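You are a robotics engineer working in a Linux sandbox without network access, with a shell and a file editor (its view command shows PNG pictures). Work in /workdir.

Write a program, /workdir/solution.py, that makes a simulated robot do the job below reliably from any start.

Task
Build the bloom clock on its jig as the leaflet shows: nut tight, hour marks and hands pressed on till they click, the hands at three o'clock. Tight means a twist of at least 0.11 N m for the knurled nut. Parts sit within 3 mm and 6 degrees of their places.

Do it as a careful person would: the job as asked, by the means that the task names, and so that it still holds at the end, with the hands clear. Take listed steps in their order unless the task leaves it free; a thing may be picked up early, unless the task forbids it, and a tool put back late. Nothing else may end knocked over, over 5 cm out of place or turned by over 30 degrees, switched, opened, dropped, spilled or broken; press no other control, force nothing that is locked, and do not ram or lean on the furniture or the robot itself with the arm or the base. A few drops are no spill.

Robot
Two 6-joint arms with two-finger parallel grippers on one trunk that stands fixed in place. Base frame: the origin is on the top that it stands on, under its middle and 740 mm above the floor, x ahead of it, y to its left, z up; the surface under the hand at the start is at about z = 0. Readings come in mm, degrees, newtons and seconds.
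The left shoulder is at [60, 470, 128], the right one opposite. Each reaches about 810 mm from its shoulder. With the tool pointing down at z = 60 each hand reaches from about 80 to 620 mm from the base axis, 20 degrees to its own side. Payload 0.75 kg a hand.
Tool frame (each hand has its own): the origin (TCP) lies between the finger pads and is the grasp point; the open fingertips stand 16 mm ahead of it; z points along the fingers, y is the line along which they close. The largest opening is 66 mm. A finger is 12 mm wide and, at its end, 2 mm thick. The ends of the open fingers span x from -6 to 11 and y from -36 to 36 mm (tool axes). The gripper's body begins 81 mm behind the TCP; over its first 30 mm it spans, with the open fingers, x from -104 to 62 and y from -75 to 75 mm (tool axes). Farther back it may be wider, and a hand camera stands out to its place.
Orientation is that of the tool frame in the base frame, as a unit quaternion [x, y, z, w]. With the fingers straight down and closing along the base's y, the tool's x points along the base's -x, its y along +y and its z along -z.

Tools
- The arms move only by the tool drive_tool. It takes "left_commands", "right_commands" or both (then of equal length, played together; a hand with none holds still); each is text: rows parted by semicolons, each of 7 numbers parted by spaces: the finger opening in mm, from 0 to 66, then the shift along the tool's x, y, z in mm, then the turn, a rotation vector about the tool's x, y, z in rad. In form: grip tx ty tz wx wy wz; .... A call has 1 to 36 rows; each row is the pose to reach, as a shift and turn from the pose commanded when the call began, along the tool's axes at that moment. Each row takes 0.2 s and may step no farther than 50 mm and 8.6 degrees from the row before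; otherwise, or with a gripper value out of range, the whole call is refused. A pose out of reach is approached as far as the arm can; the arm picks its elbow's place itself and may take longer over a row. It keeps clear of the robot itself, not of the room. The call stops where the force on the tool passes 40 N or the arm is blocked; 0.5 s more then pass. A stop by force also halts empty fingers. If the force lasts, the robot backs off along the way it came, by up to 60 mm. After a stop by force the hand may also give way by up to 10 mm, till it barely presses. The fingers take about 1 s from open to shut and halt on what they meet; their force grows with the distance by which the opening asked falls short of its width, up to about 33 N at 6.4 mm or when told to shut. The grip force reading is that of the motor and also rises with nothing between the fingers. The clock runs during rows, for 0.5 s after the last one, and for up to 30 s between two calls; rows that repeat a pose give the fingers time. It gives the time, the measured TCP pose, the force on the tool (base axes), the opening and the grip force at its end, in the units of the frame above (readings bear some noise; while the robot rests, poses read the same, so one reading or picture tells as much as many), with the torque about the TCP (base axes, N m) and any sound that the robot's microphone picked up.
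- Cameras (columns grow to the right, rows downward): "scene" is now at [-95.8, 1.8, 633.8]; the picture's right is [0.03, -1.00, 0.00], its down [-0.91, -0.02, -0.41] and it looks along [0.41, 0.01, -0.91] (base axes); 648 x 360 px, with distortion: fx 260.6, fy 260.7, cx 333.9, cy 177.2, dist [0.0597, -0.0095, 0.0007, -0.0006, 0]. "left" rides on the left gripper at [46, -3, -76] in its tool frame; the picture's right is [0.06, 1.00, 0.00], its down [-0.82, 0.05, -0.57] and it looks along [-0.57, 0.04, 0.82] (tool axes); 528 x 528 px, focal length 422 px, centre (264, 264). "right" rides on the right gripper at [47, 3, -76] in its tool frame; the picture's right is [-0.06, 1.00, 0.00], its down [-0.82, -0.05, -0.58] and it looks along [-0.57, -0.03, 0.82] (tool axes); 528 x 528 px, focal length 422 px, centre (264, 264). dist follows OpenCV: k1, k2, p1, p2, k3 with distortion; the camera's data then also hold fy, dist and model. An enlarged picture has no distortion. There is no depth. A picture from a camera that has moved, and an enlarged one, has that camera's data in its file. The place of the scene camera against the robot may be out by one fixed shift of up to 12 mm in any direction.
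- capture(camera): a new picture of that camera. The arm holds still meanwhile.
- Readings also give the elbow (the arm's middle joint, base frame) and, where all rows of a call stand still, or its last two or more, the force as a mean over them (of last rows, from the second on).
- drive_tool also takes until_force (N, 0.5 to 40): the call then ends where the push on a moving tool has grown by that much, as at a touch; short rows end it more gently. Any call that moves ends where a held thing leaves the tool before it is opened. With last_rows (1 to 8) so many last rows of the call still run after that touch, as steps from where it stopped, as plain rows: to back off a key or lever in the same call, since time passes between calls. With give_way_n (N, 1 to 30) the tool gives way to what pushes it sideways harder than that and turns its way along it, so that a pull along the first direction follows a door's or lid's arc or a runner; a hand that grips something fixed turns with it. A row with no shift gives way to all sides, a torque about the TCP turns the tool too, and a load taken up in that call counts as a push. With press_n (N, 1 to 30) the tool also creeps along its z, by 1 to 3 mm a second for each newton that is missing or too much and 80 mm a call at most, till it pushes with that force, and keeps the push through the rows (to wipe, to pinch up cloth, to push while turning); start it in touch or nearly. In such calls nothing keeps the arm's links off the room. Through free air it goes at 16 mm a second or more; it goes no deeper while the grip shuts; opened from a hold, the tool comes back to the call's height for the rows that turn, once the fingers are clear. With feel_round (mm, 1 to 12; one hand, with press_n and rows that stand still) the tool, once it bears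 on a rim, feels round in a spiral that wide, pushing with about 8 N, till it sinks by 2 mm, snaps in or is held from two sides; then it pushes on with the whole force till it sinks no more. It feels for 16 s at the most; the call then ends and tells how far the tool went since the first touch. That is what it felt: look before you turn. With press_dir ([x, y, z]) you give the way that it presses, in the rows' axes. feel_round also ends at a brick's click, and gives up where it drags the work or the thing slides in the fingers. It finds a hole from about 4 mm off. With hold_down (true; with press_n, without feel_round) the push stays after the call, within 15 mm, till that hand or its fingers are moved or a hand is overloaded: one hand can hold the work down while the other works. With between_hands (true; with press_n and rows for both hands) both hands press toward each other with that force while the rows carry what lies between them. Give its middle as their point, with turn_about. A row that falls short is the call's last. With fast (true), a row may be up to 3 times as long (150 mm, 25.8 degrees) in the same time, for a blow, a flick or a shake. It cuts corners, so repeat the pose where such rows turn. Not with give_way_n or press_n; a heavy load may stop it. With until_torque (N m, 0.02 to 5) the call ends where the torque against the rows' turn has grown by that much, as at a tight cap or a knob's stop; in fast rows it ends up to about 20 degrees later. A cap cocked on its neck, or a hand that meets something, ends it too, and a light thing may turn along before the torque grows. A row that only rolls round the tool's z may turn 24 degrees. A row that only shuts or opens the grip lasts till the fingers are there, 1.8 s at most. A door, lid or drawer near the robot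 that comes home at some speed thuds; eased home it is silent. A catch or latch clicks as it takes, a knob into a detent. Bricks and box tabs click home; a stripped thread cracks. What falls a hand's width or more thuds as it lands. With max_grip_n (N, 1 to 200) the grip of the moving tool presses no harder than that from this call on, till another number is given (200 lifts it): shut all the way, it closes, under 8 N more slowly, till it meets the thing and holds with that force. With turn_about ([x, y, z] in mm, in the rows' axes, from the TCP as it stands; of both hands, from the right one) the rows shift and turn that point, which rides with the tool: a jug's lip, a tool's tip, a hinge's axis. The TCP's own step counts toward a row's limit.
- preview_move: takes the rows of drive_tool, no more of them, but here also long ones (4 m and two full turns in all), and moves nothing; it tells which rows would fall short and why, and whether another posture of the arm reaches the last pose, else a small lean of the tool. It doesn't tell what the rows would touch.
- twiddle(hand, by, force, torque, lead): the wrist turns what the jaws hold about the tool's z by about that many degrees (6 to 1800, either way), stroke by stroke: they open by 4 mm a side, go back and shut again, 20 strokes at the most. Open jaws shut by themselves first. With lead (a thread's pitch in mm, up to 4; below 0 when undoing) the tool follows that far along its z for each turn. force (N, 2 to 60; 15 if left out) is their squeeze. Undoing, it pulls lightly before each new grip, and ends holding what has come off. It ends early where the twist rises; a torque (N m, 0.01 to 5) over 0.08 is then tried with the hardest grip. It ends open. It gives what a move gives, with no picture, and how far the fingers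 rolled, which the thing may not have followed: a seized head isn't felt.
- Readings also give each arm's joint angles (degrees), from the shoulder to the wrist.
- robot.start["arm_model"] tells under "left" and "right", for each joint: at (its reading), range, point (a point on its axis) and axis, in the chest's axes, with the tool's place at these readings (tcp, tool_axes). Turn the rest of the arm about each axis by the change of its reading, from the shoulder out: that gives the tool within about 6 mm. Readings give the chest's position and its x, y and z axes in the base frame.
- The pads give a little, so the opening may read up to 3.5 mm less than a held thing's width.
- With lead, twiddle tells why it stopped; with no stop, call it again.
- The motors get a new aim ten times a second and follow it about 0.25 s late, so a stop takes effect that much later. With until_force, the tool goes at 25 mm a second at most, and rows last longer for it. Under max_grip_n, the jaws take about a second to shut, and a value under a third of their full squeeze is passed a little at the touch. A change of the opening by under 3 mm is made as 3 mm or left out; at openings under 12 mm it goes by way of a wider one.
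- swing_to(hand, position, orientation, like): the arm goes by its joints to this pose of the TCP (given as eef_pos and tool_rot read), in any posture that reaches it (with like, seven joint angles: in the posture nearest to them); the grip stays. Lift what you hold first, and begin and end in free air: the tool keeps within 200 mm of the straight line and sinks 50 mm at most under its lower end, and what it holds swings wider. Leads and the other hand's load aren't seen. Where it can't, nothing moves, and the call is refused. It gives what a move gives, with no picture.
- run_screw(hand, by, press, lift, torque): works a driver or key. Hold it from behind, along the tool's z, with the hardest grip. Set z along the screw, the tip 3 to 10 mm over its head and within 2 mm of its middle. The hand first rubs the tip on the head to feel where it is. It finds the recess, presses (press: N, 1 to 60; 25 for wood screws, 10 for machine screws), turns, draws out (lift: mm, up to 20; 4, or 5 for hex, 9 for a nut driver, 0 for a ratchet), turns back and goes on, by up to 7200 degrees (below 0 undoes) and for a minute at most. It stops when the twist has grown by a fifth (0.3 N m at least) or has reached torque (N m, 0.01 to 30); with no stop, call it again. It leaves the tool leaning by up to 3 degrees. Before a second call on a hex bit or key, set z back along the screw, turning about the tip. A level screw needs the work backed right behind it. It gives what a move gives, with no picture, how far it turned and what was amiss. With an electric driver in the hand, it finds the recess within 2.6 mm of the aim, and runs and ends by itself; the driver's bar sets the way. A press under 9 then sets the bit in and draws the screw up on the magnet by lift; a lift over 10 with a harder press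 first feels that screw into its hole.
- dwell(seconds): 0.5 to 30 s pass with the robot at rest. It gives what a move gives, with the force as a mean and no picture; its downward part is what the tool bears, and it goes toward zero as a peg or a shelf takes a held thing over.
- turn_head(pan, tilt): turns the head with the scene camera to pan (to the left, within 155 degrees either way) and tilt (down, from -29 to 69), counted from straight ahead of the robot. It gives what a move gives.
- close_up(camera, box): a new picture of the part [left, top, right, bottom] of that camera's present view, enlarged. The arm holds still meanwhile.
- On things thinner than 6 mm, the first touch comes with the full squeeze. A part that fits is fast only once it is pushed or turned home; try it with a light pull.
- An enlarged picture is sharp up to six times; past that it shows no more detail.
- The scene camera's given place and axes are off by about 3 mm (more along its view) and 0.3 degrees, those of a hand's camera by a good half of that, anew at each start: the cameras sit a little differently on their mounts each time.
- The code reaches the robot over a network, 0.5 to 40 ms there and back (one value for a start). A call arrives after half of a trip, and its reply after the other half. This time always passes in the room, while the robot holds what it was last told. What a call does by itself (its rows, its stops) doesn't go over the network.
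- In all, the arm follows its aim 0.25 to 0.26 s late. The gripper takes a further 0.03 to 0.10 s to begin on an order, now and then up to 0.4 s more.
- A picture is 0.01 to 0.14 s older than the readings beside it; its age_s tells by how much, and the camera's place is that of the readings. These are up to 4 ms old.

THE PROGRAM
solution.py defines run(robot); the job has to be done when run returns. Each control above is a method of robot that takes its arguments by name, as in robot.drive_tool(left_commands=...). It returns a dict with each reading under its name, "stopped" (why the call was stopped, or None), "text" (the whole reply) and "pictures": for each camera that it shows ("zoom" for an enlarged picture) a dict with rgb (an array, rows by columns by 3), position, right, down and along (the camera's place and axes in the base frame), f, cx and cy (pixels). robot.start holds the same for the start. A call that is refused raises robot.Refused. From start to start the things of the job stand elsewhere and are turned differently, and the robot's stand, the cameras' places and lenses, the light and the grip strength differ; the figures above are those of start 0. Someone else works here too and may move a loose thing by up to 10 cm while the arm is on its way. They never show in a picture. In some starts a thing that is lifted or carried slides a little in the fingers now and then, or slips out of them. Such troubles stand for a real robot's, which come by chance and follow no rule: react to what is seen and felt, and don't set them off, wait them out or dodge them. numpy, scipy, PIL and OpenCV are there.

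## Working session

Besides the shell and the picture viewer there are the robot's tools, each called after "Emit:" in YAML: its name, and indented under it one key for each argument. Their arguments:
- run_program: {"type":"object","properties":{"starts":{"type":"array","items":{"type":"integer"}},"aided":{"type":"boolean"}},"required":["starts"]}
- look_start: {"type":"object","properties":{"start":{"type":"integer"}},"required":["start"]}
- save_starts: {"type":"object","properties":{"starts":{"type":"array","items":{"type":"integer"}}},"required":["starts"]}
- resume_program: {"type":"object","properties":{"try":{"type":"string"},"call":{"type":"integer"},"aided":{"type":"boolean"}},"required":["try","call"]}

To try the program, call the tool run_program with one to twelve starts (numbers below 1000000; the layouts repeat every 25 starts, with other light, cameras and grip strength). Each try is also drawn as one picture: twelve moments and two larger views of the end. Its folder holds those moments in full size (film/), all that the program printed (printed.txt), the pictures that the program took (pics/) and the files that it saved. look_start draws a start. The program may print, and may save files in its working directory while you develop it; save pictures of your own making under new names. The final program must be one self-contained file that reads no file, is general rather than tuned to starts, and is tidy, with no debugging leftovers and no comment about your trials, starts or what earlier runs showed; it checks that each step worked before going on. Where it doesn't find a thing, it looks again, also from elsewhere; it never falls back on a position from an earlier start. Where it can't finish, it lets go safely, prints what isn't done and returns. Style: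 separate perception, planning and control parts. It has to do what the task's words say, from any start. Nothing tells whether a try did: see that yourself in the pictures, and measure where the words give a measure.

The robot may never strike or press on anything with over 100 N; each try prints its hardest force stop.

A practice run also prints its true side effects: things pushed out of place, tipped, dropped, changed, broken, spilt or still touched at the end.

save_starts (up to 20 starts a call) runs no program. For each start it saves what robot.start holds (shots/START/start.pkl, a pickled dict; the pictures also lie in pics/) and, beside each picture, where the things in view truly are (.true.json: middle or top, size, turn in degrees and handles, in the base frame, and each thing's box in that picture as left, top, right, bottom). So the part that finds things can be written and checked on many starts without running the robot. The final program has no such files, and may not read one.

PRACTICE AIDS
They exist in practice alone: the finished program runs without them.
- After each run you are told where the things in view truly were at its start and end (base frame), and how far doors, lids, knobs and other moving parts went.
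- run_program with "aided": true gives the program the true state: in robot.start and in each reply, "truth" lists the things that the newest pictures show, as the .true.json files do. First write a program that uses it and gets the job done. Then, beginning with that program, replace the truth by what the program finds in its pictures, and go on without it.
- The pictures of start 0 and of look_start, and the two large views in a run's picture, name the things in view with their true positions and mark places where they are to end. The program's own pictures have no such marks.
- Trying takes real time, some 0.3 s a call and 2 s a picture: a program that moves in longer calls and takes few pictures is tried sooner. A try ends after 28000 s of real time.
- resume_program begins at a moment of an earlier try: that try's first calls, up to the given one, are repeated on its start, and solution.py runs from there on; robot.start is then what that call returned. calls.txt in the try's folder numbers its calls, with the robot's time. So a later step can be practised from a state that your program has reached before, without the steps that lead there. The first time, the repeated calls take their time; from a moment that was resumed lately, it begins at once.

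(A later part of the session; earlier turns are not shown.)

```bash
cd /workdir && cat src/d_view.py src/d_zedges.py src/e_face.py
```

```text
# ======================================================================================
# Perception: pictures
# ======================================================================================

def stated_frame(picture):
    """The camera pose that comes with a picture."""
    axes = np.c_[picture["right"], picture["down"], picture["along"]]
    return pose(picture["position"], Rotation.from_matrix(axes).as_matrix())


class View:
    """A picture together with the pose of its camera."""

    def __init__(self, picture, frame):
        self.rgb = np.asarray(picture["rgb"], np.float32)
        self.size = np.array(self.rgb.shape[1::-1])
        self.focal = np.array([picture["f"], picture.get("fy", picture["f"])], float)
        self.centre = np.array([picture["cx"], picture["cy"]], float)
        self.lens = picture.get("dist")
        self.stated = stated_frame(picture)
        self.frame = frame
        self.covers = []
        self.channels = {}

    @property
    def eye(self):
        return self.frame[:3, 3]

    def depth(self, points):
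        return (np.asarray(points, float) - self.eye) @ self.frame[:3, 2]

    def scale(self, point):
        """Pixels per mm at a point."""
        return self.focal[0] / max(self.depth(point), 1.0)

    def project(self, points):
        local = (np.asarray(points, float) - self.eye) @ self.frame[:3, :3]
        flat = local[..., :2] / np.maximum(local[..., 2:], 1.0)
        if self.lens is not None:
            square = np.minimum((flat ** 2).sum(-1, keepdims=True), 4.0)
            flat = flat * (1 + self.lens[0] * square + self.lens[1] * square ** 2)
        return flat * self.focal + self.centre

    def shows(self, pixels, margin=0.0):
        return np.all((pixels > margin) & (pixels < self.size - margin), axis=-1)

    def hidden(self, points, covers=None):
        """Which points lie within the outline of a convex body: by default of a finger or what else is in the way."""
        pixels, result = self.project(points), np.zeros(len(points), bool)
        for corners in self.covers if covers is None else covers:
            hull = cv2.convexHull(self.project(corners).astype(np.float32))[:, 0]
            sides = np.roll(hull, -1, 0) - hull
            result |= np.all(((pixels[:, None] - hull) * sides[:, ::-1] * [-1, 1]).sum(2) > 0, axis=1)
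        return result

    def ray(self, pixels):
        flat = (np.asarray(pixels, float) - self.centre) / self.focal
        return unit(np.concatenate([flat, np.ones_like(flat[..., :1])], -1)) @ self.frame[:3, :3].T

    def on_plane(self, pixels, height):
        ray = self.ray(pixels)
        return self.eye + ray * (height - self.eye[2]) / ray[..., 2:]

    def sample(self, image, pixels, border=cv2.BORDER_REPLICATE):
        """Values of an image at a two-dimensional array of pixels."""
        pixels = np.clip(pixels - 0.5, -1e4, 1e4).astype(np.float32)
        return cv2.remap(image, pixels[..., 0], pixels[..., 1], cv2.INTER_LINEAR, borderMode=border)

    def flatten(self, image, frame, half, per_mm):
        """An image as it lies in the xy plane of a frame: rows along x, columns along y."""
        steps = np.arange(-round(half * per_mm), round(half * per_mm) + 1) / per_mm
        x, y = np.meshgrid(steps, steps, indexing="ij")
        shrink = self.scale(frame[:3, 3]) / per_mm
        if shrink > 1.5:
            image = cv2.GaussianBlur(image, (0, 0), 0.4 * shrink)
        return self.sample(image, self.project(apply(frame, np.stack([x, y, 0 * x], -1))), cv2.BORDER_CONSTANT)

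    def paint_over(self, corners, colour, spare):
        """Blots out a convex body, and so many pixels round it."""
        hull = cv2.convexHull(self.project(corners).astype(np.int32))
        cv2.fillConvexPoly(self.rgb, hull, colour)
        cv2.polylines(self.rgb, [hull], True, colour, 2 * spare + 1)
        self.channels = {}

    def channel(self, *weights):
        """A weighted sum of red, green and blue."""
        if weights not in self.channels:
            self.channels[weights] = self.rgb @ np.array(weights, np.float32)
        return self.channels[weights]


def finger_covers(opening, margin=0.5):
    """The corners of both fingers in the tool frame, a little enlarged."""
    corners = np.concatenate([box_corners((least - margin, inner - margin, FINGERTIP_Z - height + margin),
                                          (most + margin, outer + margin, FINGERTIP_Z - height + margin))
                              for height, least, most, inner, outer in FINGER[:2]]) + [0, opening / 2, 0]
    return [corners, corners * [1, -1, 1]]


def peak(scores):
    """Where an array is highest, counted from its middle to a part of a cell, and how high."""
    row, column = np.unravel_index(np.argmax(scores), scores.shape)
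    place = np.array([row, column], float)
    for axis, line, index in ((0, scores[:, column], row), (1, scores[row], column)):
        if 0 < index < len(line) - 1:
            before, at, after = line[index - 1:index + 2]
            place[axis] += 0.5 * (before - after) / min(before - 2 * at + after, -1e-9)
    return place - (np.array(scores.shape) - 1) / 2, float(scores[row, column])


def brightness(view):
    return view.channel(0.33, 0.34, 0.33)


def darkness(view):
    return view.channel(-0.33, -0.34, -0.33)


def woodness(view):
    return view.channel(1, 0, -1.1)


def goldness(view):
    return view.channel(0, 1, -1.55)


def redness(view):
    return view.channel(1, -1.6, 0)


def tealness(view):
    return view.channel(-1.3, 0.7, 0.3)


def yellow_share(view):
    """Near 0 on the table, about 0.5 on wood and over 0.7 on gold."""
    return 1 - (view.rgb[..., 2] + 2) / (view.rgb[..., 0] + 2)


def table_colour(rgb):
    """The colour of what is grey in a picture that is mostly table."""
    pixels = np.asarray(rgb, np.float32)[::4, ::4].reshape(-1, 3)
    pixels = pixels[pixels.min(1) > 0.6 * np.percentile(pixels[pixels > 0], 70)]
    return np.median(pixels[pixels.min(1) > 0.72 * pixels.max(1)], 0)


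def ring_kernel(inner, outer, surround, per_mm):
    """Responds to a ring that is brighter than the band round it."""
    steps = np.arange(-int((outer + surround + 1) * per_mm), int((outer + surround + 1) * per_mm) + 1) / per_mm
    radius = np.hypot(*np.meshgrid(steps, steps))

    def band(low, high):
        weight = np.clip((radius - low) * per_mm + 0.5, 0, 1) * np.clip((high - radius) * per_mm + 0.5, 0, 1)
        return weight / weight.sum()

    return (band(inner, outer) - band(outer, outer + surround)).astype(np.float32)


def box_kernel(half, surround, turn, per_mm, front_only=False):
    """Responds to a turned rectangle that is brighter than the band round it, or than that before and beside it."""
    reach = int((np.hypot(*half) + 1.5 * surround) * per_mm)
    x, y = np.meshgrid(*[np.arange(-reach, reach + 1) / per_mm] * 2, indexing="ij")
    along, across, _ = np.moveaxis(np.stack([x, y, 0 * x], -1) @ rot_z(turn), -1, 0)
    outside = np.maximum(np.abs(along) - half[0], np.abs(across) - half[1])
    inner, outer = (np.clip((edge - outside) * per_mm + 0.5, 0, 1) for edge in (0, surround))
    band = (outer - inner) * ((along < half[0]) | (not front_only))
    return (inner / inner.sum() - band / band.sum()).astype(np.float32)


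def overhead(views, low, high, per_mm):
    """Joins pictures from one place into one that looks straight down on the table, whose grey is made 100."""
    eye, size = views[0].eye, ((np.asarray(high) - low) * per_mm).astype(int)
    picture = {"position": eye, "right": [0, -1, 0], "down": [-1, 0, 0], "along": -UP, "f": per_mm * eye[2],
               "cx": (high[1] - eye[1]) * per_mm, "cy": (high[0] - eye[0]) * per_mm, "rgb": np.zeros((*size, 3))}
    joined = View(picture, stated_frame(picture))

    def to_pixels(view):
        lens = [[view.focal[0], 0, view.centre[0] - 0.5], [0, view.focal[1], view.centre[1] - 0.5], [0, 0, 1]]
        return lens @ view.frame[:3, :3].T

    for view in views:
        warp, shape = to_pixels(joined) @ np.linalg.inv(to_pixels(view)), tuple(size[::-1].tolist())
        inside = cv2.warpPerspective(np.pad(np.ones(view.size[::-1] - 8, np.uint8), 4), warp, shape, flags=cv2.INTER_NEAREST)
        joined.rgb[inside > 0] = cv2.warpPerspective(view.rgb, warp, shape)[inside > 0]
    joined.rgb *= 100 / table_colour(joined.rgb)
    return joined


# ======================================================================================
# Perception: fitting outlines to edges
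# ======================================================================================
# An outline is a function of a view and a frame. It lists pairs of an image and of the edges to be seen in it.
# An edge is a point and a direction in that frame. A one-channel image is brighter on an edge's left.

LEAST_STEP = 4.0
# Where an outline lies best, the share of its edges in sight that are met there, and how many are in sight.
Fit = namedtuple("Fit", "frame share count")


def evidence(fit):
    return (fit.share - 0.45) * fit.count


def polygon_edges(corners, step, closed=True):
    """Edges at even steps along a polygon."""
    corners = np.asarray(corners, float)
    if closed:
        corners = np.r_[corners, corners[:1]]
    sides = np.diff(corners, axis=0)
    lengths = np.linalg.norm(sides, axis=1)
    ends, count = np.cumsum(lengths), max(3, int(lengths.sum() / step))
    places = (np.arange(count) + 0.5) * ends[-1] / count
    side = np.searchsorted(ends, places)
    return np.stack([corners[side + 1] - unit(sides[side]) * (ends[side] - places)[:, None], unit(sides[side])], 1)


def circle_edges(radius, height, count):
    return np.stack([circle(radius, height, count), circle(1.0, 0.0, count) @ rot_z(-90)], 1)


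def silhouette_edges(view, frame, corners, step, behind=()):
    """The edges that bound a convex body in a picture, but for those within the outline of other bodies."""
    pixels = view.project(apply(frame, corners)).astype(np.float32)
    edges = polygon_edges(corners[cv2.convexHull(pixels, clockwise=True, returnPoints=False).ravel()], step)
    return clear_of(view, frame, edges, behind)


def clear_of(view, frame, edges, bodies):
    return edges[~view.hidden(apply(frame, edges[:, 0]), [apply(frame, body) for body in bodies])]


def edges_in_sight(view, frame, edges):
    """Those edges that can be seen, with their pixels and their normals in the picture."""
    points = apply(frame, edges[:, 0])
    pixels = view.project(points)
    along = unit(view.project(points + 0.01 * edges[:, 1] @ frame[:3, :3].T) - pixels)
    shown = view.shows(pixels, 3) & ~view.hidden(points)
    return edges[shown], pixels[shown], (along[:, ::-1] * [-1, 1])[shown]


def step_across(before, after):
    return np.linalg.norm(before - after, axis=2) if before.ndim == 3 else before - after


def search_outline(view, outline, frame, reach, grain=0.6):
    """Shifts a frame across the line of sight to where most of its outline meets a step."""
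    scale, steps = view.scale(frame[:3, 3]), np.arange(-int(reach / grain), int(reach / grain) + 1) * grain
    shifts = np.stack(np.meshgrid(steps, steps, indexing="ij"), -1).reshape(-1, 1, 2) * scale
    heights = []
    for image, edges in outline(view, frame):
        _, pixels, normals = edges_in_sight(view, frame, edges)
        if len(pixels):
            heights.append(step_across(*(view.sample(image, pixels + shifts + side * grain * scale * normals) for side in (-1, 1))))
    if not heights:
        return Fit(frame, 0.0, 0)
    heights = np.concatenate(heights, 1)
    place, share = peak(np.tanh(heights / 16).mean(1).reshape(len(steps), -1))
    pixel = view.project(frame[:3, 3]) + place * grain * scale
    return Fit(pose(view.eye + view.ray(pixel) * np.linalg.norm(frame[:3, 3] - view.eye), frame[:3, :3]), share, heights.shape[1])


def sharpest_steps(view, image, pixels, normals, span):
    """Looks across edges, this many pixels either way, for the sharpest step: gives its pixel and its height."""
    steps = np.arange(-14, 15) * span / 12
    lines = pixels[:, None] + steps[:, None] * normals[:, None]
    along = (normals[:, ::-1] * [1, -1])[:, None]
    profiles = np.mean([view.sample(image, lines + aside * along) for aside in (-2, -1, 0, 1, 2)], 0)
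    falls = step_across(profiles[:, :-3] + profiles[:, 1:-2], profiles[:, 2:-1] + profiles[:, 3:])
    middles = (steps[:-3] + steps[3:]) / 2
    best = 1 + np.argmax((falls * (1 - 0.4 * (middles / span) ** 2))[:, 1:-1], axis=1)
    before, at, after = (falls[np.arange(len(best)), best + side] for side in (-1, 0, 1))
    fine = np.clip(0.5 * (before - after) / np.minimum(before - 2 * at + after, -1e-9), -1, 1)
    return pixels + (middles[best] + fine * span / 12)[:, None] * normals, at


def fit_outline(views, outline, frame, spreads, reaches=(1.2, 0.6, 0.3)):
    """Moves a thing's frame till its outline lies on the edges in the pictures.

    The spreads tell how far it may shift along each axis of the base frame, and turn about each of its own.
    """
    free, spreads = np.flatnonzero(spreads), np.asarray(spreads, float)
    expected, change = frame, np.zeros(6)

    def changed(values):
        change[free] = values
        return pose(expected[:3, 3] + change[:3], expected[:3, :3] @ nudge(change)[:3, :3])

    for reach in reaches:
        seen, in_sight = [], 0
        for view in views:
            scale = view.scale(frame[:3, 3])
            for image, edges in outline(view, frame):
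                edges, pixels, normals = edges_in_sight(view, frame, edges)
                if len(edges):
                    found, heights = sharpest_steps(view, image, pixels, normals, max(reach * scale, 3.0))
                    clear = heights > LEAST_STEP
                    seen.append((view, edges[clear, 0], found[clear], normals[clear] / max(reach * scale / 5, 0.5)))
                    in_sight += len(edges)
        if sum(len(points) for _, points, _, _ in seen) < 10:
            return Fit(frame, 0.0, 0)

        def misses(values):
            moved = changed(values)
            across = np.concatenate([((view.project(apply(moved, points)) - found) * weights).sum(1)
                                     for view, points, found, weights in seen])
            return np.r_[np.sign(across) * np.sqrt(np.log1p(across ** 2)), 1.5 * values / spreads[free]]

        fit = least_squares(misses, change[free], method="lm", max_nfev=12 * (len(free) + 1))
        frame = changed(fit.x)
    return Fit(frame, float((np.abs(fit.fun[:-len(free)]) < 1.6).sum() / in_sight), in_sight)

# ======================================================================================
# Perception: the painted face
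# ======================================================================================

def ring_image(view):
    return view.channel(0, 1.25, -1)


def search_face(view, guess, reach, variants):
    """Tries variants of a guessed pose, each shifted within reach; gives that at which most hour rings show."""
    per_mm, margin = 1.5, int(reach * 1.5)
    flat = view.flatten(ring_image(view), guess, reach + 100, per_mm)
    answers = {}
    for size, radii in RING_RADII.items():
        answer = np.clip(cv2.filter2D(flat, -1, ring_kernel(*radii, 1.3, per_mm)), -5, 20)
        answers[size] = cv2.GaussianBlur(cv2.dilate(answer, np.ones((3, 3))), (0, 0), 1.0)
    eye, best = apply(inverse(guess), view.eye), (-np.inf,)
    for variant in variants:
        rays = apply(inverse(guess) @ variant, HOUR_HOLES) - eye
        cells = np.round(per_mm * np.clip(eye - rays * eye[2] / rays[:, 2:], -99, 99)[:, :2]).astype(int) + len(flat) // 2
        total = sum(answers[size][row - margin:row + margin + 1, column - margin:column + margin + 1]
                    for size, (row, column) in zip(HOUR_SIZE, cells))
        place, score = peak(total)
        if score > best[0]:
            best = (score, shifted(variant, guess[:3, :2] @ place / per_mm))
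    return best[1]


def face_variants(view, guess, turns, tilts=(0,), scales=(1,)):
    """A guessed pose turned about its axis, tilted toward the camera, and moved along the line of sight."""
    sight = guess[:3, 3] - view.eye
    across = unit(np.cross(sight, UP))
    return [pose(view.eye + scale * sight, nudge(np.r_[0, 0, 0, tilt * across])[:3, :3] @ guess[:3, :3] @ rot_z(turn))
            for turn in turns for tilt in tilts for scale in scales]


def find_rings(view, face, hours, reach):
    """Pixels and strengths of the hour rings, each within reach of where the face's pose puts it."""
    image, pixels, strengths = ring_image(view), [], []
    per_mm = 4.0
    if view.scale(face[:3, 3]) > 1.5 * per_mm:
        per_mm = view.scale(face[:3, 3]) / 1.4
    for hour in hours:
        kernel = ring_kernel(*RING_RADII[HOUR_SIZE[hour]], 1.3, per_mm)
        hole = face @ pose(HOUR_HOLES[hour])
        patch = view.flatten(image, hole, len(kernel) // 2 / per_mm + reach, per_mm)
        place, strength = peak(cv2.matchTemplate(patch, kernel, cv2.TM_CCORR))
        pixels.append(view.project(apply(hole, [*place / per_mm, 0])))
        strengths.append(strength if view.shows(pixels[-1], 7 * view.scale(hole[:3, 3])) and not view.hidden(apply(hole, circle(5, 0, 6))).any() else 0.0)
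    return np.array(pixels), np.array(strengths)


def fit_face(view, face, least=6, reaches=(5, 2, 1)):
    """The face's pose from its hour rings, given a guess within a few mm; None if too few show."""
    hours = np.arange(12)
    for reach in reaches:
        pixels, strengths = find_rings(view, face, hours, reach)
        clear = strengths > max(10.0, 0.55 * np.sort(strengths)[-4])
        if clear.sum() < least:
            return None
        scale = view.scale(face[:3, 3])

        def misses(change):
            return (view.project(apply(face @ nudge(change), HOUR_HOLES[clear])) - pixels[clear]).ravel() / scale

        fit = least_squares(misses, np.zeros(6), loss="cauchy", f_scale=0.08 * reach ** 1.5)
        face = face @ nudge(fit.x)
    return face if (np.hypot(*fit.fun.reshape(-1, 2).T) < 0.3).sum() >= least else None


def locate_hole(view, face, hour):
    """Where an hour's hole is: the likeliest point on the line of sight to its ring."""
    (pixel,), (strength,) = find_rings(view, face, [hour], 4)
    if strength < 10:
        raise Trouble("an hour's hole is not to be seen")
    ray = view.ray(pixel)
    weighted = ray * [1, 1, 4]
    return view.eye + ray * ((apply(face, HOUR_HOLES[hour]) - view.eye) @ weighted) / (ray @ weighted)


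def face_upright(view, face):
    """Turns the face's frame by quarters till its x points to twelve, by the pink in the painting."""
    angles = -3.0 * (np.arange(120) - 2)
    points = np.array([[rot_z(angle)[:, 0] * radius for angle in angles] for radius in (62, 65, 83, 86)])
    pink = view.sample(view.channel(1, 0, -1), view.project(apply(face, points))).mean(0).reshape(24, 5).mean(1)
    likeness = [np.corrcoef(np.roll(pink, -6 * quarter), PINKNESS)[0, 1] for quarter in range(4)]
    return face @ pose(rotation=rot_z(-90 * int(np.argmax(likeness)))) if max(likeness) > 0.5 else None


def spot_face(view, around, reach):
    """The middle of the face's ring of purple paint, to about a centimetre."""
    middle, per_mm = pose(around), 0.5
    red, green, blue = np.moveaxis(view.flatten(view.rgb, middle, reach + FACE_RADIUS, per_mm), -1, 0)
    paint = ((red > 1.3 * green + 3) & (blue > 1.15 * green + 2)).astype(np.float32)
    place, score = peak(cv2.filter2D(paint, -1, ring_kernel(55, FACE_RADIUS, 15, per_mm)))
    return apply(middle, [*place / per_mm, 0]) if score > 0.2 else None
```

```bash
cd /workdir && cat src/g_close.py src/k_bench.py src/n_cameras.py; cat exp/dev.py why.sh
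```

```text
# ======================================================================================
# Perception: measuring things closely, with a hand's camera
# ======================================================================================

def turned_body(piece):
    return np.concatenate([circle(radius, height, 40) for radius, height in piece])


def case_body():
    return np.concatenate([box_corners(np.subtract(inset, (CASE_HALF, CASE_HALF, 0)), np.subtract((CASE_HALF, CASE_HALF, CASE_TOP), inset))
                           for inset in ((0, 2, 2), (2, 0, 2), (2, 2, 0), (0.6, 0.6, 2), (0.6, 2, 0.6), (2, 0.6, 0.6))])


def blade_body(kind):
    length, width = BLADE_LENGTH[kind], BLADE_HALF_WIDTH[kind]
    corners = [(5.5, 2.93), (0.72 * length, width), (length, 0)]
    return np.array([(x, side * y, z) for x, y in corners for side in (-1, 1) for z in (0, 0.9)])


def bodies_of(kind):
    """The corners of each convex body of a part."""
    extra = [case_body()] if kind == "movement" else [blade_body(kind)] if kind in BLADE_LENGTH else []
    return [turned_body(piece) for piece in PIECES[kind]] + extra


def faces_camera(view, frame, height):
    """Whether a camera looks onto the plane at this height in a frame from above, and not at a graze."""
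    return unit(apply(inverse(frame), view.eye) - height * UP)[2] > 0.25


def mark_outline(kind, view, frame):
    pin, head = (turned_body(piece) for piece in PIECES[kind])
    (end, foot), (radius, top) = PIECES[kind][0][0], PIECES[kind][1][-1]
    parts = [(goldness(view), silhouette_edges(view, frame, body, 1.0, [other])) for body, other in ((pin, head), (head, pin))]
    if faces_camera(view, frame, top):
        parts.append((view.rgb, circle_edges(radius, top, 24)))
    elif apply(inverse(frame), view.eye)[2] < foot:
        parts.append((view.rgb, np.r_[circle_edges(end, foot, 10), silhouette_edges(view, frame, pin, 1.5)]))
    return parts


def washer_outline(kind, view, frame):
    return [(redness(view), silhouette_edges(view, frame, turned_body(PIECES[kind][0]), 1.2))]


def nut_outline(kind, view, frame):
    radius, top = PIECES[kind][0][-1]
    return [(view.rgb, np.r_[circle_edges(BORE[kind], top, 32), circle_edges(radius, top, 32)])]


def hand_outline(kind, view, frame):
    hub, blade, (radius, top) = turned_body(PIECES[kind][0]), blade_body(kind), PIECES[kind][0][-1]
    return [(tealness(view), silhouette_edges(view, frame, hub, 1.0, [blade])),
            (tealness(view), silhouette_edges(view, frame, blade, 2.0, [hub])),
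            (view.rgb, np.r_[circle_edges(BORE[kind], top, 16), circle_edges(radius, top, 20)])]


def shaft_outline(lowest, view, frame):
    """The movement's threaded bush, its white sleeve and its pin, from a height upward."""
    images = goldness(view), view.channel(-0.6, 0, 1.3), goldness(view)
    shown = [(image, turned_body([(radius, max(height, lowest)) for radius, height in piece]))
             for image, piece in zip(images, PIECES["movement"]) if piece[-1][1] > lowest + 1]
    return [(image, silhouette_edges(view, frame, body, 0.6, [above for _, above in shown[index + 1:]]))
            for index, (image, body) in enumerate(shown)]


def movement_outline(kind, view, frame):
    shaft = [turned_body(piece) for piece in PIECES[kind]]
    return [(darkness(view), silhouette_edges(view, frame, case_body(), 2.0, shaft))] + shaft_outline(0, view, frame)


OUTLINES = {"small mark": mark_outline, "large mark": mark_outline, "washer": washer_outline, "nut": nut_outline,
            "hour hand": hand_outline, "minute hand": hand_outline, "movement": movement_outline}


def outline_of(kind):
    return partial(OUTLINES[kind], kind)


def jig_outline(view, frame):
    base = turned_body([(JIG_RADIUS, 0), (JIG_RADIUS, JIG_TOP - 0.5)])
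    tops = [circle_edges(POST_RADIUS - 0.4, POST_TOP, 12) + [place, np.zeros(3)] for place in circle(POST_CIRCLE, 0, 6)]
    bracket = [(NEST_OUTER, NEST_GAP), (NEST_OUTER, NEST_OUTER), (NEST_GAP, NEST_OUTER),
               (NEST_GAP, NEST_INNER), (NEST_INNER, NEST_INNER), (NEST_INNER, NEST_GAP)]
    tops += [polygon_edges(np.c_[bracket, np.full(6, NEST_TOP)] @ rot_z(turn), 3) for turn in range(0, 360, 90)]
    return [(woodness(view), silhouette_edges(view, frame, base, 6)), (view.rgb, np.concatenate(tops))]


def finger_outline(opening, view, frame):
    corners = np.array([[-4.2, 0.6, 8], [-1.6, -0.13, 16], [9.0, -0.13, 16], [10.2, 7.3, 6]]) + [0, opening / 2, 0]
    return [(darkness(view), polygon_edges(chain, 0.8, closed=False)) for chain in (corners[::-1], corners * [1, -1, 1])]


def resting(kind, middle, floor, turn):
    """A part that rests on a top with this turn, with its middle over a place."""
    frame = pose(middle, turn) @ pose(-GRIPS[kind].middle * UP)
    lowest = min(apply(frame, turned_body(piece))[:, 2].min() for piece in PIECES[kind])
    return Part(kind, shifted(frame, (floor - lowest) * UP))


def locate_shaft(view, movement, lowest):
    """The movement's frame, shifted level to where its shaft is seen, which is bare from a height upward."""
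    outline, middle = partial(shaft_outline, lowest), (lowest + PIECES["movement"][-1][-1][1]) / 2
    seen = apply(search_outline(view, outline, movement, 4, 0.4).frame, middle * UP)
    frame = pose(view.on_plane(view.project(seen), movement[2, 3] + middle) - middle * UP, movement[:3, :3])
    frame, share, _ = fit_outline([view], outline, frame, (1, 1, 0, 0, 0, 0), (0.8, 0.5, 0.3))
    trace("shaft", view, Part("movement", frame), part=Part("movement", movement), share=share)
    if share < 0.5:
        raise Trouble("the movement's shaft is not to be seen")
    return frame


def ways_to_lie(part):
    """How a part that was found roughly may truly lie."""
    kind, frame = part
    if kind in MARKS:
        middle = middle_of(part)
        floor = min(apply(frame, turned_body(piece))[:, 2].min() for piece in PIECES[kind])
        turns = [np.eye(3), rot_y(180)] + [rot_z(way) @ rot_y(tilt) for tilt in (44, 90) for way in range(0, 360, 15)]
        return [resting(size, middle, floor, turn) for size in MARKS for turn in turns]
    turns = np.arange(-9, 9.1, 1.5) if kind == "movement" or kind in BLADE_LENGTH else [0]
    return [Part(size, frame @ pose(rotation=rot_z(turn))) for size in (BLADE_LENGTH if kind in BLADE_LENGTH else [kind]) for turn in turns]


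def ways_to_turn(part):
    """How a part may have turned about its axis."""
    spins = [0] if part.kind in ROUND else np.arange(-24, 24.1, 2)
    return [Part(part.kind, part.frame @ pose(rotation=rot_z(spin))) for spin in spins]


def ways_to_slip(part, closing):
    """How a part may have turned between fingers that close along a direction."""
    middle = pose(middle_of(part))
    pivots = [middle @ nudge(np.r_[0, 0, 0, angle * closing]) @ inverse(middle) for angle in range(-28, 29, 4)]
    return [Part(kind, pivot @ frame) for pivot in pivots for kind, frame in ways_to_turn(part)]


def fit_part(view, guesses, reach, tilt=0.0, held=False):
    """The kind and the fit of the best of some guesses.

    The part is sought within reach across the line of sight, and its axis within the tilt.
    Unless it is held, it keeps the height that was guessed.
    """
    found = [(search_outline(view, outline_of(guess.kind), guess.frame, reach), guess) for guess in guesses]
    found.sort(key=lambda item: -evidence(item[0]))
    fits = []
    for (frame, _, _), (kind, guess) in found[:4]:
        if not held:
            frame = pose(view.on_plane(view.project(frame[:3, 3]), guess[2, 3]), frame[:3, :3])
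        lean = max(tilt, 5.0 if abs(frame[2, 2]) < 0.9 and len(guesses) > 1 else 0.0)
        spin = 0.0 if kind in ROUND else 3.0
        fits.append((kind, fit_outline([view], outline_of(kind), frame, (2, 2, 2 * held, lean, lean, spin))))
    LOG[:] = [(round(f.share, 2), k[:2], round(angle_between(f.frame[:3, 2], UP))) for k, f in fits]
    return max(fits, key=lambda item: evidence(item[1]))


def measure_part(view, guesses, reach, tilt=0.0, held=False):
    """The best of some guesses, fitted to a picture; None if none of them fits."""
    kind, fit = fit_part(view, guesses, reach, tilt, held)
    return Part(kind, fit.frame) if fit.share > 0.6 else None


def measure_loose(view, part):
    """How a part that was found roughly lies, also if that is higher or lower than was thought; None if it is not made out."""
    kind, fit = fit_part(view, ways_to_lie(part), 16 if part.kind == "movement" else 10)
    turns = (0, 0, 0 if kind in ROUND else 3) if abs(fit.frame[2, 2]) > 0.97 else (4, 4, 0)
    free = fit_outline([view], outline_of(kind), fit.frame, (8, 8, 8, *turns))
    LOG.append(("free", round(fit.share, 2), round(free.share, 2), round(free.frame[2, 3] - fit.frame[2, 3], 1)))
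    if kind != "movement" and 2.5 < abs(free.frame[2, 3] - fit.frame[2, 3]) and free.frame[2, 3] > -1.5 and free.share > max(fit.share, 0.8):
        fit = free
    return levelled(Part(kind, fit.frame)) if fit.share > 0.68 else None


def measure_in_fingers(view, part, closing):
    """A held part as it is seen, also if it has slid or turned; None if it is not there."""
    _, fit = fit_part(view, [part], 5, 3.0, held=True)
    if fit.share < 0.88:
        _, slipped = fit_part(view, ways_to_slip(part, closing), 7, 3.0, held=True)
        LOG[:] = [round(fit.share, 2), round(slipped.share, 2)]
        fit = slipped if evidence(slipped) > evidence(fit) + 3 else fit
    return Part(part.kind, fit.frame) if fit.share > 0.55 else None


# ======================================================================================
# Planning: what stands where, and how near an arm comes to it
# ======================================================================================

class Solid:
    """A convex obstacle: all that lies behind some planes and, given a radius, within that of its frame's z."""

    def __init__(self, frame, planes, radius=None, margin=0.0):
        self.back, self.planes, self.radius, self.margin = inverse(frame), np.array(planes, float), radius, margin

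    @classmethod
    def box(cls, frame, low, high, margin=0.0):
        return cls(frame, np.c_[np.r_[-np.eye(3), np.eye(3)], np.r_[np.negative(low), high]], None, margin)

    @classmethod
    def drum(cls, frame, radius, bottom, top, margin=0.0):
        return cls(frame, [[0, 0, -1, -bottom], [0, 0, 1, top]], radius, margin)

    def distance(self, points):
        local = apply(self.back, points)
        beyond = local @ self.planes[:, :3].T - self.planes[:, 3]
        if self.radius is not None:
            beyond = np.c_[beyond, np.hypot(local[:, 0], local[:, 1]) - self.radius]
        return np.sqrt((np.maximum(beyond, 0) ** 2).sum(1)) + np.minimum(beyond.max(1), 0) - self.margin


def part_solids(part, margin=0.0):
    solids = [Solid.drum(part.frame, max(radius for radius, _ in piece), piece[0][1], piece[-1][1], margin) for piece in PIECES[part.kind]]
    if part.kind == "movement":
        solids.append(Solid.box(part.frame, (-CASE_HALF, -CASE_HALF, 0), (CASE_HALF, CASE_HALF, CASE_TOP), margin))
    if part.kind in BLADE_LENGTH:
        solids.append(Solid.box(part.frame, (0, -5, 0), (BLADE_LENGTH[part.kind], 5, 1.5), margin))
    return solids


def box_skin(low, high, step):
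    """Points on the surface of a box."""
    lines = [np.linspace(a, b, int((b - a) / step) + 2) for a, b in zip(low, high)]
    points = np.array(list(product(*lines)))
    return points[np.any((points == low) | (points == high), axis=1)]


@lru_cache(maxsize=None)
def hand_balls(opening):
    """Balls (x, y, z, radius) that stand for a hand; the radii also allow for errors in its turn."""
    balls = [np.c_[skin, np.full(len(skin), 5.0)] for skin in (box_skin(*box, 15) for box in HAND_BOXES)]
    for height in (0, 3, 6, 10, 15, 21, 28, 36, 44, 52, 61, 70, 80, 92):
        least, most, inner, outer = (np.interp(height, FINGER[:, 0], column) for column in FINGER.T[1:])
        section = np.unique(box_skin((least, inner, 0), (most, outer, 0), 5 + height / 8), axis=0)
        for side in (-1, 1):
            balls.append(np.c_[section[:, 0], side * (section[:, 1] + opening / 2),
                               np.tile([FINGERTIP_Z - height, 0.05 * height], (len(section), 1))])
    return np.concatenate(balls)


def part_balls(part):
    """Balls that stand for a part that is carried."""
    points = [circle(radius, height, 8) for piece in PIECES[part.kind] for radius, height in piece]
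    if part.kind == "movement":
        points.append(box_skin((-CASE_HALF, -CASE_HALF, 0), (CASE_HALF, CASE_HALF, CASE_TOP), 9))
    if part.kind in BLADE_LENGTH:
        points.append(box_skin((0, -4, 0), (BLADE_LENGTH[part.kind], 4, 1), 6))
    points = apply(part.frame, np.concatenate(points))
    return np.c_[points, np.zeros(len(points))]


class Bench:
    """What is known of the table and the things on it."""

    def __init__(self):
        self.leaflet = self.jig = self.board = self.face = self.face_rest = None
        self.loose = []
        self.examined = []
        self.fitted = []

    def replace(self, old, new):
        """Puts a closer measure of a loose part, or nothing, in the place of an older one."""
        self.loose = [part for part in self.loose if part is not old and (new is None or not same_part(part, new))]
        if new is not None:
            self.loose.append(new)
            self.examined.append(new)

    def is_examined(self, part):
        return any(part is other for other in self.examined)

    def on_board(self, point, inset=0.0):
        return self.board is not None and np.all(np.abs(apply(inverse(self.board), point)[:2]) < np.subtract(BOARD_HALF, inset))

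    def on_face(self, point, inset=0.0):
        return self.face is not None and flat_distance(point, self.face[:3, 3]) < FACE_RADIUS - inset

    def on_jig(self, point, inset=0.0):
        return self.jig is not None and flat_distance(point, self.jig[:3, 3]) < JIG_RADIUS - inset

    def foot_under(self, view, pixel, rise):
        """The foot of a thing of which a pixel shows a point this high, on the first top that can bear it."""
        tops = [(BOARD_TOP, self.on_board), (JIG_TOP, self.on_jig)]
        if self.face is not None:
            tops.insert(0, (self.face[2, 3], self.on_face))
        for height, bears in tops:
            if bears(view.on_plane(pixel, height + rise), 3):
                return view.on_plane(pixel, height + rise) - rise * UP
        return view.on_plane(pixel, rise) - rise * UP

    def may_lie_at(self, point):
        """Whether a loose part may lie here, in the open part of this work place."""
        return min(solid.distance(point[None] + 12 * UP)[0] + solid.margin for solid in self.room()) > 0

    def room(self):
        """The robot's own feet, the bounds of the work place and the leaflet."""
        solids = [Solid.drum(pose(), 45, 0, 700, 10)]
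        solids += [Solid.drum(pose(shoulder * [1, 1, 0]), radius, 0, top, 5) for shoulder in SHOULDER.values()
                   for radius, top in ((103, 20), (80, 165))]
        if self.jig is not None:
            solids += [Solid(self.jig, [[0, 1, 0, WALL_Y]], margin=10), Solid(self.jig, [[0, -1, 0, -NEIGHBOUR_Y], [0, 0, 1, 25]], margin=5),
                       Solid(self.jig @ pose(NEIGHBOUR_LEAFLET), [[*rot_y(25) @ [-1, 0, 0], 0], [0, -1, 0, 0]], margin=5)]
        if self.leaflet is not None:
            solids.append(Solid(self.leaflet, [[*rot_y(LEAFLET_LEAN) @ [-1, 0, 0], 0], [0, 0, 1, LEAFLET_HEIGHT],
                                               [0, 1, 0, LEAFLET_HALF_WIDTH + 8], [0, -1, 0, LEAFLET_HALF_WIDTH + 8]], margin=5))
        return solids

    def solids(self, without=(), face=True):
        """All obstacles but some parts."""
        return self.things(without, face) + [Solid(pose(), [[0, 0, 1, 0]])]

    def things(self, without=(), face=True):
        """The same but for the table."""
        solids = self.room()
        if self.jig is not None:
            solids += [Solid.drum(self.jig, JIG_RADIUS, 0, JIG_TOP),
                       Solid.box(self.jig, (-NEST_OUTER, -NEST_OUTER, 0), (NEST_OUTER, NEST_OUTER, NEST_TOP))]
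            solids += [Solid.drum(self.jig @ pose(place), POST_RADIUS, 0, POST_TOP) for place in circle(POST_CIRCLE, 0, 6)]
        if self.board is not None:
            solids += [Solid.box(self.board, (-BOARD_HALF[0], -BOARD_HALF[1], 0), (*BOARD_HALF, BOARD_TOP)),
                       Solid.drum(self.board @ pose(BOARD_POST), 6, 0, WASHER_REST)]
        if self.face_rest is not None:
            solids.append(Solid.drum(self.face_rest, FACE_REST_RADIUS, 0, FACE_REST_TOP))
        if self.face is not None and face:
            solids.append(Solid.drum(self.face, FACE_RADIUS, -FACE_THICKNESS, 0))
        for parts, margin in ((self.loose, 1.5), (self.fitted, 0.0)):
            solids += [solid for part in parts if not any(part is other for other in without) for solid in part_solids(part, margin)]
        return solids


def clearance(solids, base, joints, opening, held=None, enough=30.0):
    """How near an arm comes to obstacles, counted up to what is enough; `held` is a part in its tool frame."""
    elbow, wrist, tool = arm_chain(base, joints)
    balls = hand_balls(round(opening))
    if held is not None:
        balls = np.concatenate([balls, part_balls(held)])
    points = np.concatenate([apply(tool, balls[:, :3]), np.linspace(elbow, wrist, 8)])
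    radii = np.r_[balls[:, 3], np.full(8, LINK_RADIUS)]
    # Only what comes near a few large balls round the hand has to be looked at closely.
    coarse = np.concatenate([apply(tool, [[0, 0, 0], [-15, 0, -110]]), np.linspace(elbow, wrist, 4)])
    sizes = np.array([100, 130, 90, 90, 90, 90])
    return min([enough] + [(solid.distance(points) - radii).min() for solid in solids
                           if (solid.distance(coarse) - sizes).min() < enough])


# ======================================================================================
# Control: the cameras
# ======================================================================================

class Cameras:
    """Takes pictures, takes the colour cast out of them and gives them their true camera poses."""

    def __init__(self, link, arms, calibration):
        self.link, self.arms, self.calibration = link, arms, calibration
        self.last = dict(link.start["pictures"])
        self.casts = {name: table_colour(picture["rgb"]) for name, picture in self.last.items()}

    def view_of(self, name, picture):
        if name == "scene":
            view = View(picture, stated_frame(picture) @ self.calibration.mounts[name])
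        else:
            arm = self.arms[name]
            view = View(picture, arm.tool @ self.calibration.mounts[name])
            view.covers = [apply(arm.tool, corners) for corners in finger_covers(arm.opening)]
        view.rgb *= self.casts[name].mean() / self.casts[name]
        return view

    def whole(self, name):
        self.last[name] = self.link.call("capture", camera=name)["pictures"][name]
        return self.present(name)

    def present(self, name):
        """How a camera stands now, with its last whole picture."""
        return self.view_of(name, self.last[name])

    def enlarged(self, name, corner, size):
        box = [int(round(value)) for value in (*corner, *(corner + size))]
        return self.view_of(name, self.link.call("close_up", camera=name, box=box)["pictures"]["zoom"])

    def close(self, name, point, radius):
        """An enlarged picture of a ball round a point."""
        present = self.present(name)
        size = present.size * np.clip(2 * radius * present.scale(point) / present.size[1], 1 / 6, 1)
        return self.enlarged(name, np.clip(present.project(point) - size / 2, 0, present.size - size), size)

    def survey(self):
        """The whole bench from the scene camera, pieced together from enlarged pictures."""
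        whole = self.whole("scene")
        places = box_skin((*BENCH_LOW, 0), (*BENCH_HIGH, 0), 20)
        pixels = np.clip(whole.project(places), 1, whole.size - 1)
        size = whole.size * max(0.52 * whole.focal[0] / whole.size[0], 1 / 6)
        tiles = []
        for cell in np.unique((pixels - pixels.min(0)) // (size - 8), axis=0):
            tile = self.enlarged("scene", np.clip(pixels.min(0) + cell * (size - 8) - 4, 0, whole.size - size), size)
            grid = np.stack(np.meshgrid(*(np.arange(4.0, length - 4, 4) for length in tile.size)), -1)
            same = whole.sample(whole.rgb, whole.project(tile.eye + 500 * tile.ray(grid)))
            tile.rgb *= np.median(same / np.maximum(tile.sample(tile.rgb, grid), 1))
            tiles.append(tile)
        return overhead(tiles, BENCH_LOW, BENCH_HIGH, 1.5)
import glob,json,pickle,os,sys,time
for _f in sorted(glob.glob('/workdir/src/*.py')): exec(compile(open(_f).read(),_f,'exec'))
np.set_printoptions(precision=2, suppress=True, linewidth=200)
LOG=[]
def trace(*a,**k): pass
def loadpic(f):
    c=json.load(open(f[:-4]+'.json')); c={k:(np.array(v) if isinstance(v,list) else v) for k,v in c.items()}
    c['rgb']=cv2.imread(f)[:,:,::-1].copy(); return c
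def gam(i,g=1.5): return (255*(np.clip(i,0,255)/255.)**(1/g)).astype(np.uint8)
def sheet(ims,cols,out='/workdir/tmp/a.png'):
    H=max(i.shape[0] for i in ims); W=max(i.shape[1] for i in ims); n=(len(ims)+cols-1)//cols
    S=np.zeros((n*H,cols*W,3),np.uint8)
    for k,i in enumerate(ims): S[k//cols*H:k//cols*H+i.shape[0],k%cols*W:k%cols*W+i.shape[1]]=i if i.ndim==3 else i[...,None]
    cv2.imwrite(out,S[:,:,::-1])
def dots(im,px,col=(0,255,0),r=1):
    for p in np.reshape(px,(-1,2)):
        if np.all(np.abs(p)<5000): cv2.circle(im,tuple(int(v) for v in np.round((p-.5)*16)),int(r*16),col,-1,cv2.LINE_AA,4)
def lastrun(start): return sorted(glob.glob(f'/workdir/runs/*_start{start}'))[-1]
def asview(d):
    v=View.__new__(View); v.covers=[]; v.__dict__.update(d); v.channels={}; v.rgb=v.rgb.astype(np.float32); return v
def fit_dims(views,model,x0,reaches,prior=None,show=None):
    """model(x,k,view)->list of (image, frame, edges); edges must keep their count"""
    x=np.array(x0,float)
    for reach in reaches:
        obs=[]
        for k,v in enumerate(views):
            for j,(im,fr,e) in enumerate(model(x,k,v)):
                f,n,h=measure_edges(v,im,fr,e,reach); obs.append((k,j,f,n/v.scale(apply(fr,e[0,0])),h>8))
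        def res(x):
            M={k:model(x,k,v) for k,v in enumerate(views)}
            r=np.concatenate([((views[k].project(apply(M[k][j][1],M[k][j][2][:,0]))-f)*n).sum(1)[ok] for k,j,f,n,ok in obs])/(reach/8)
            return np.r_[r,(x-x0)/(prior if prior is not None else 100)]
        r=least_squares(res,x,loss='cauchy',max_nfev=15); x=r.x
    if show is not None:
        ims=[]
        for k,v in enumerate(views):
            im=gam(v.rgb,1.3).copy()
            for _,fr,e in model(x,k,v): dots(im,v.project(apply(fr,e[:,0])),(0,0,255),1)
            ims.append(im)
        show.extend(ims)
    return x,np.median(np.abs(r.fun))*reach/8
def seg(a,b,n=10):
    a,b=np.array(a,float),np.array(b,float); t=(np.arange(n)+1.)/(n+1)
    return np.stack([a+t[:,None]*(b-a),np.tile(unit(b-a),(n,1))],1)
def drawn(v,part,outline=None,g=1.3):
    im=gam(v.rgb,g).copy()
    if part is not None:
        fr=part.frame if outline is None else part
        for _,e in (outline or outline_of(part.kind))(v,fr):
            if len(e): dots(im,edges_in_sight(v,fr,e)[1],(0,0,255),2)
    return im
def measure_edges(v,im,fr,e,reach):
    pts=apply(fr,e[:,0]); px=v.project(pts); al=unit(v.project(pts+.01*e[:,1]@fr[:3,:3].T)-px); n=al[:,::-1]*[-1,1]
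    f,h=sharpest_steps(v,im,px,n,max(reach*v.scale(pts.mean(0)),3)); return f,n,np.where(v.shows(px,3)&~v.hidden(pts),h,-1)
def _fancy(x,memo):
    if isinstance(x,tuple) and x and isinstance(x[0],str) and x[0][:1]=='@':
        if x[2] not in memo: memo[x[2]]=globals()[x[0][1:]](*[_fancy(v,memo) for v in x[1]])
        return memo[x[2]]
    if isinstance(x,list): return [_fancy(v,memo) for v in x]
    if isinstance(x,dict): return {k:_fancy(v,memo) for k,v in x.items()}
    return x
def loadck(run,name):
    for f in glob.glob(f'/workdir/ckpt/{run.replace("_","_start")}_*.pkl'):
        ck=pickle.load(open(f,'rb'))
        if ck['name']==name:
            S=_fancy(ck['state'],{}); B=Bench(); B.__dict__.update(S['bench']); return B,S
#!/bin/bash
# why.sh run [before]: troubles of a run, with the lines before them
for d in /workdir/runs/$1*; do echo "--- $(basename $d) $(tail -n 1 $d/trace.txt | cut -c1-80)"; grep -h -B${2:-0} "TROUBLE\|Error" $d/trace.txt | grep -v '^--' | cut -c1-${3:-170}; grep -h "leant\|thud\|crack" $d/drive.txt | sed 's/q=.*gf=//' | cut -c1-150 | head -5; done
```

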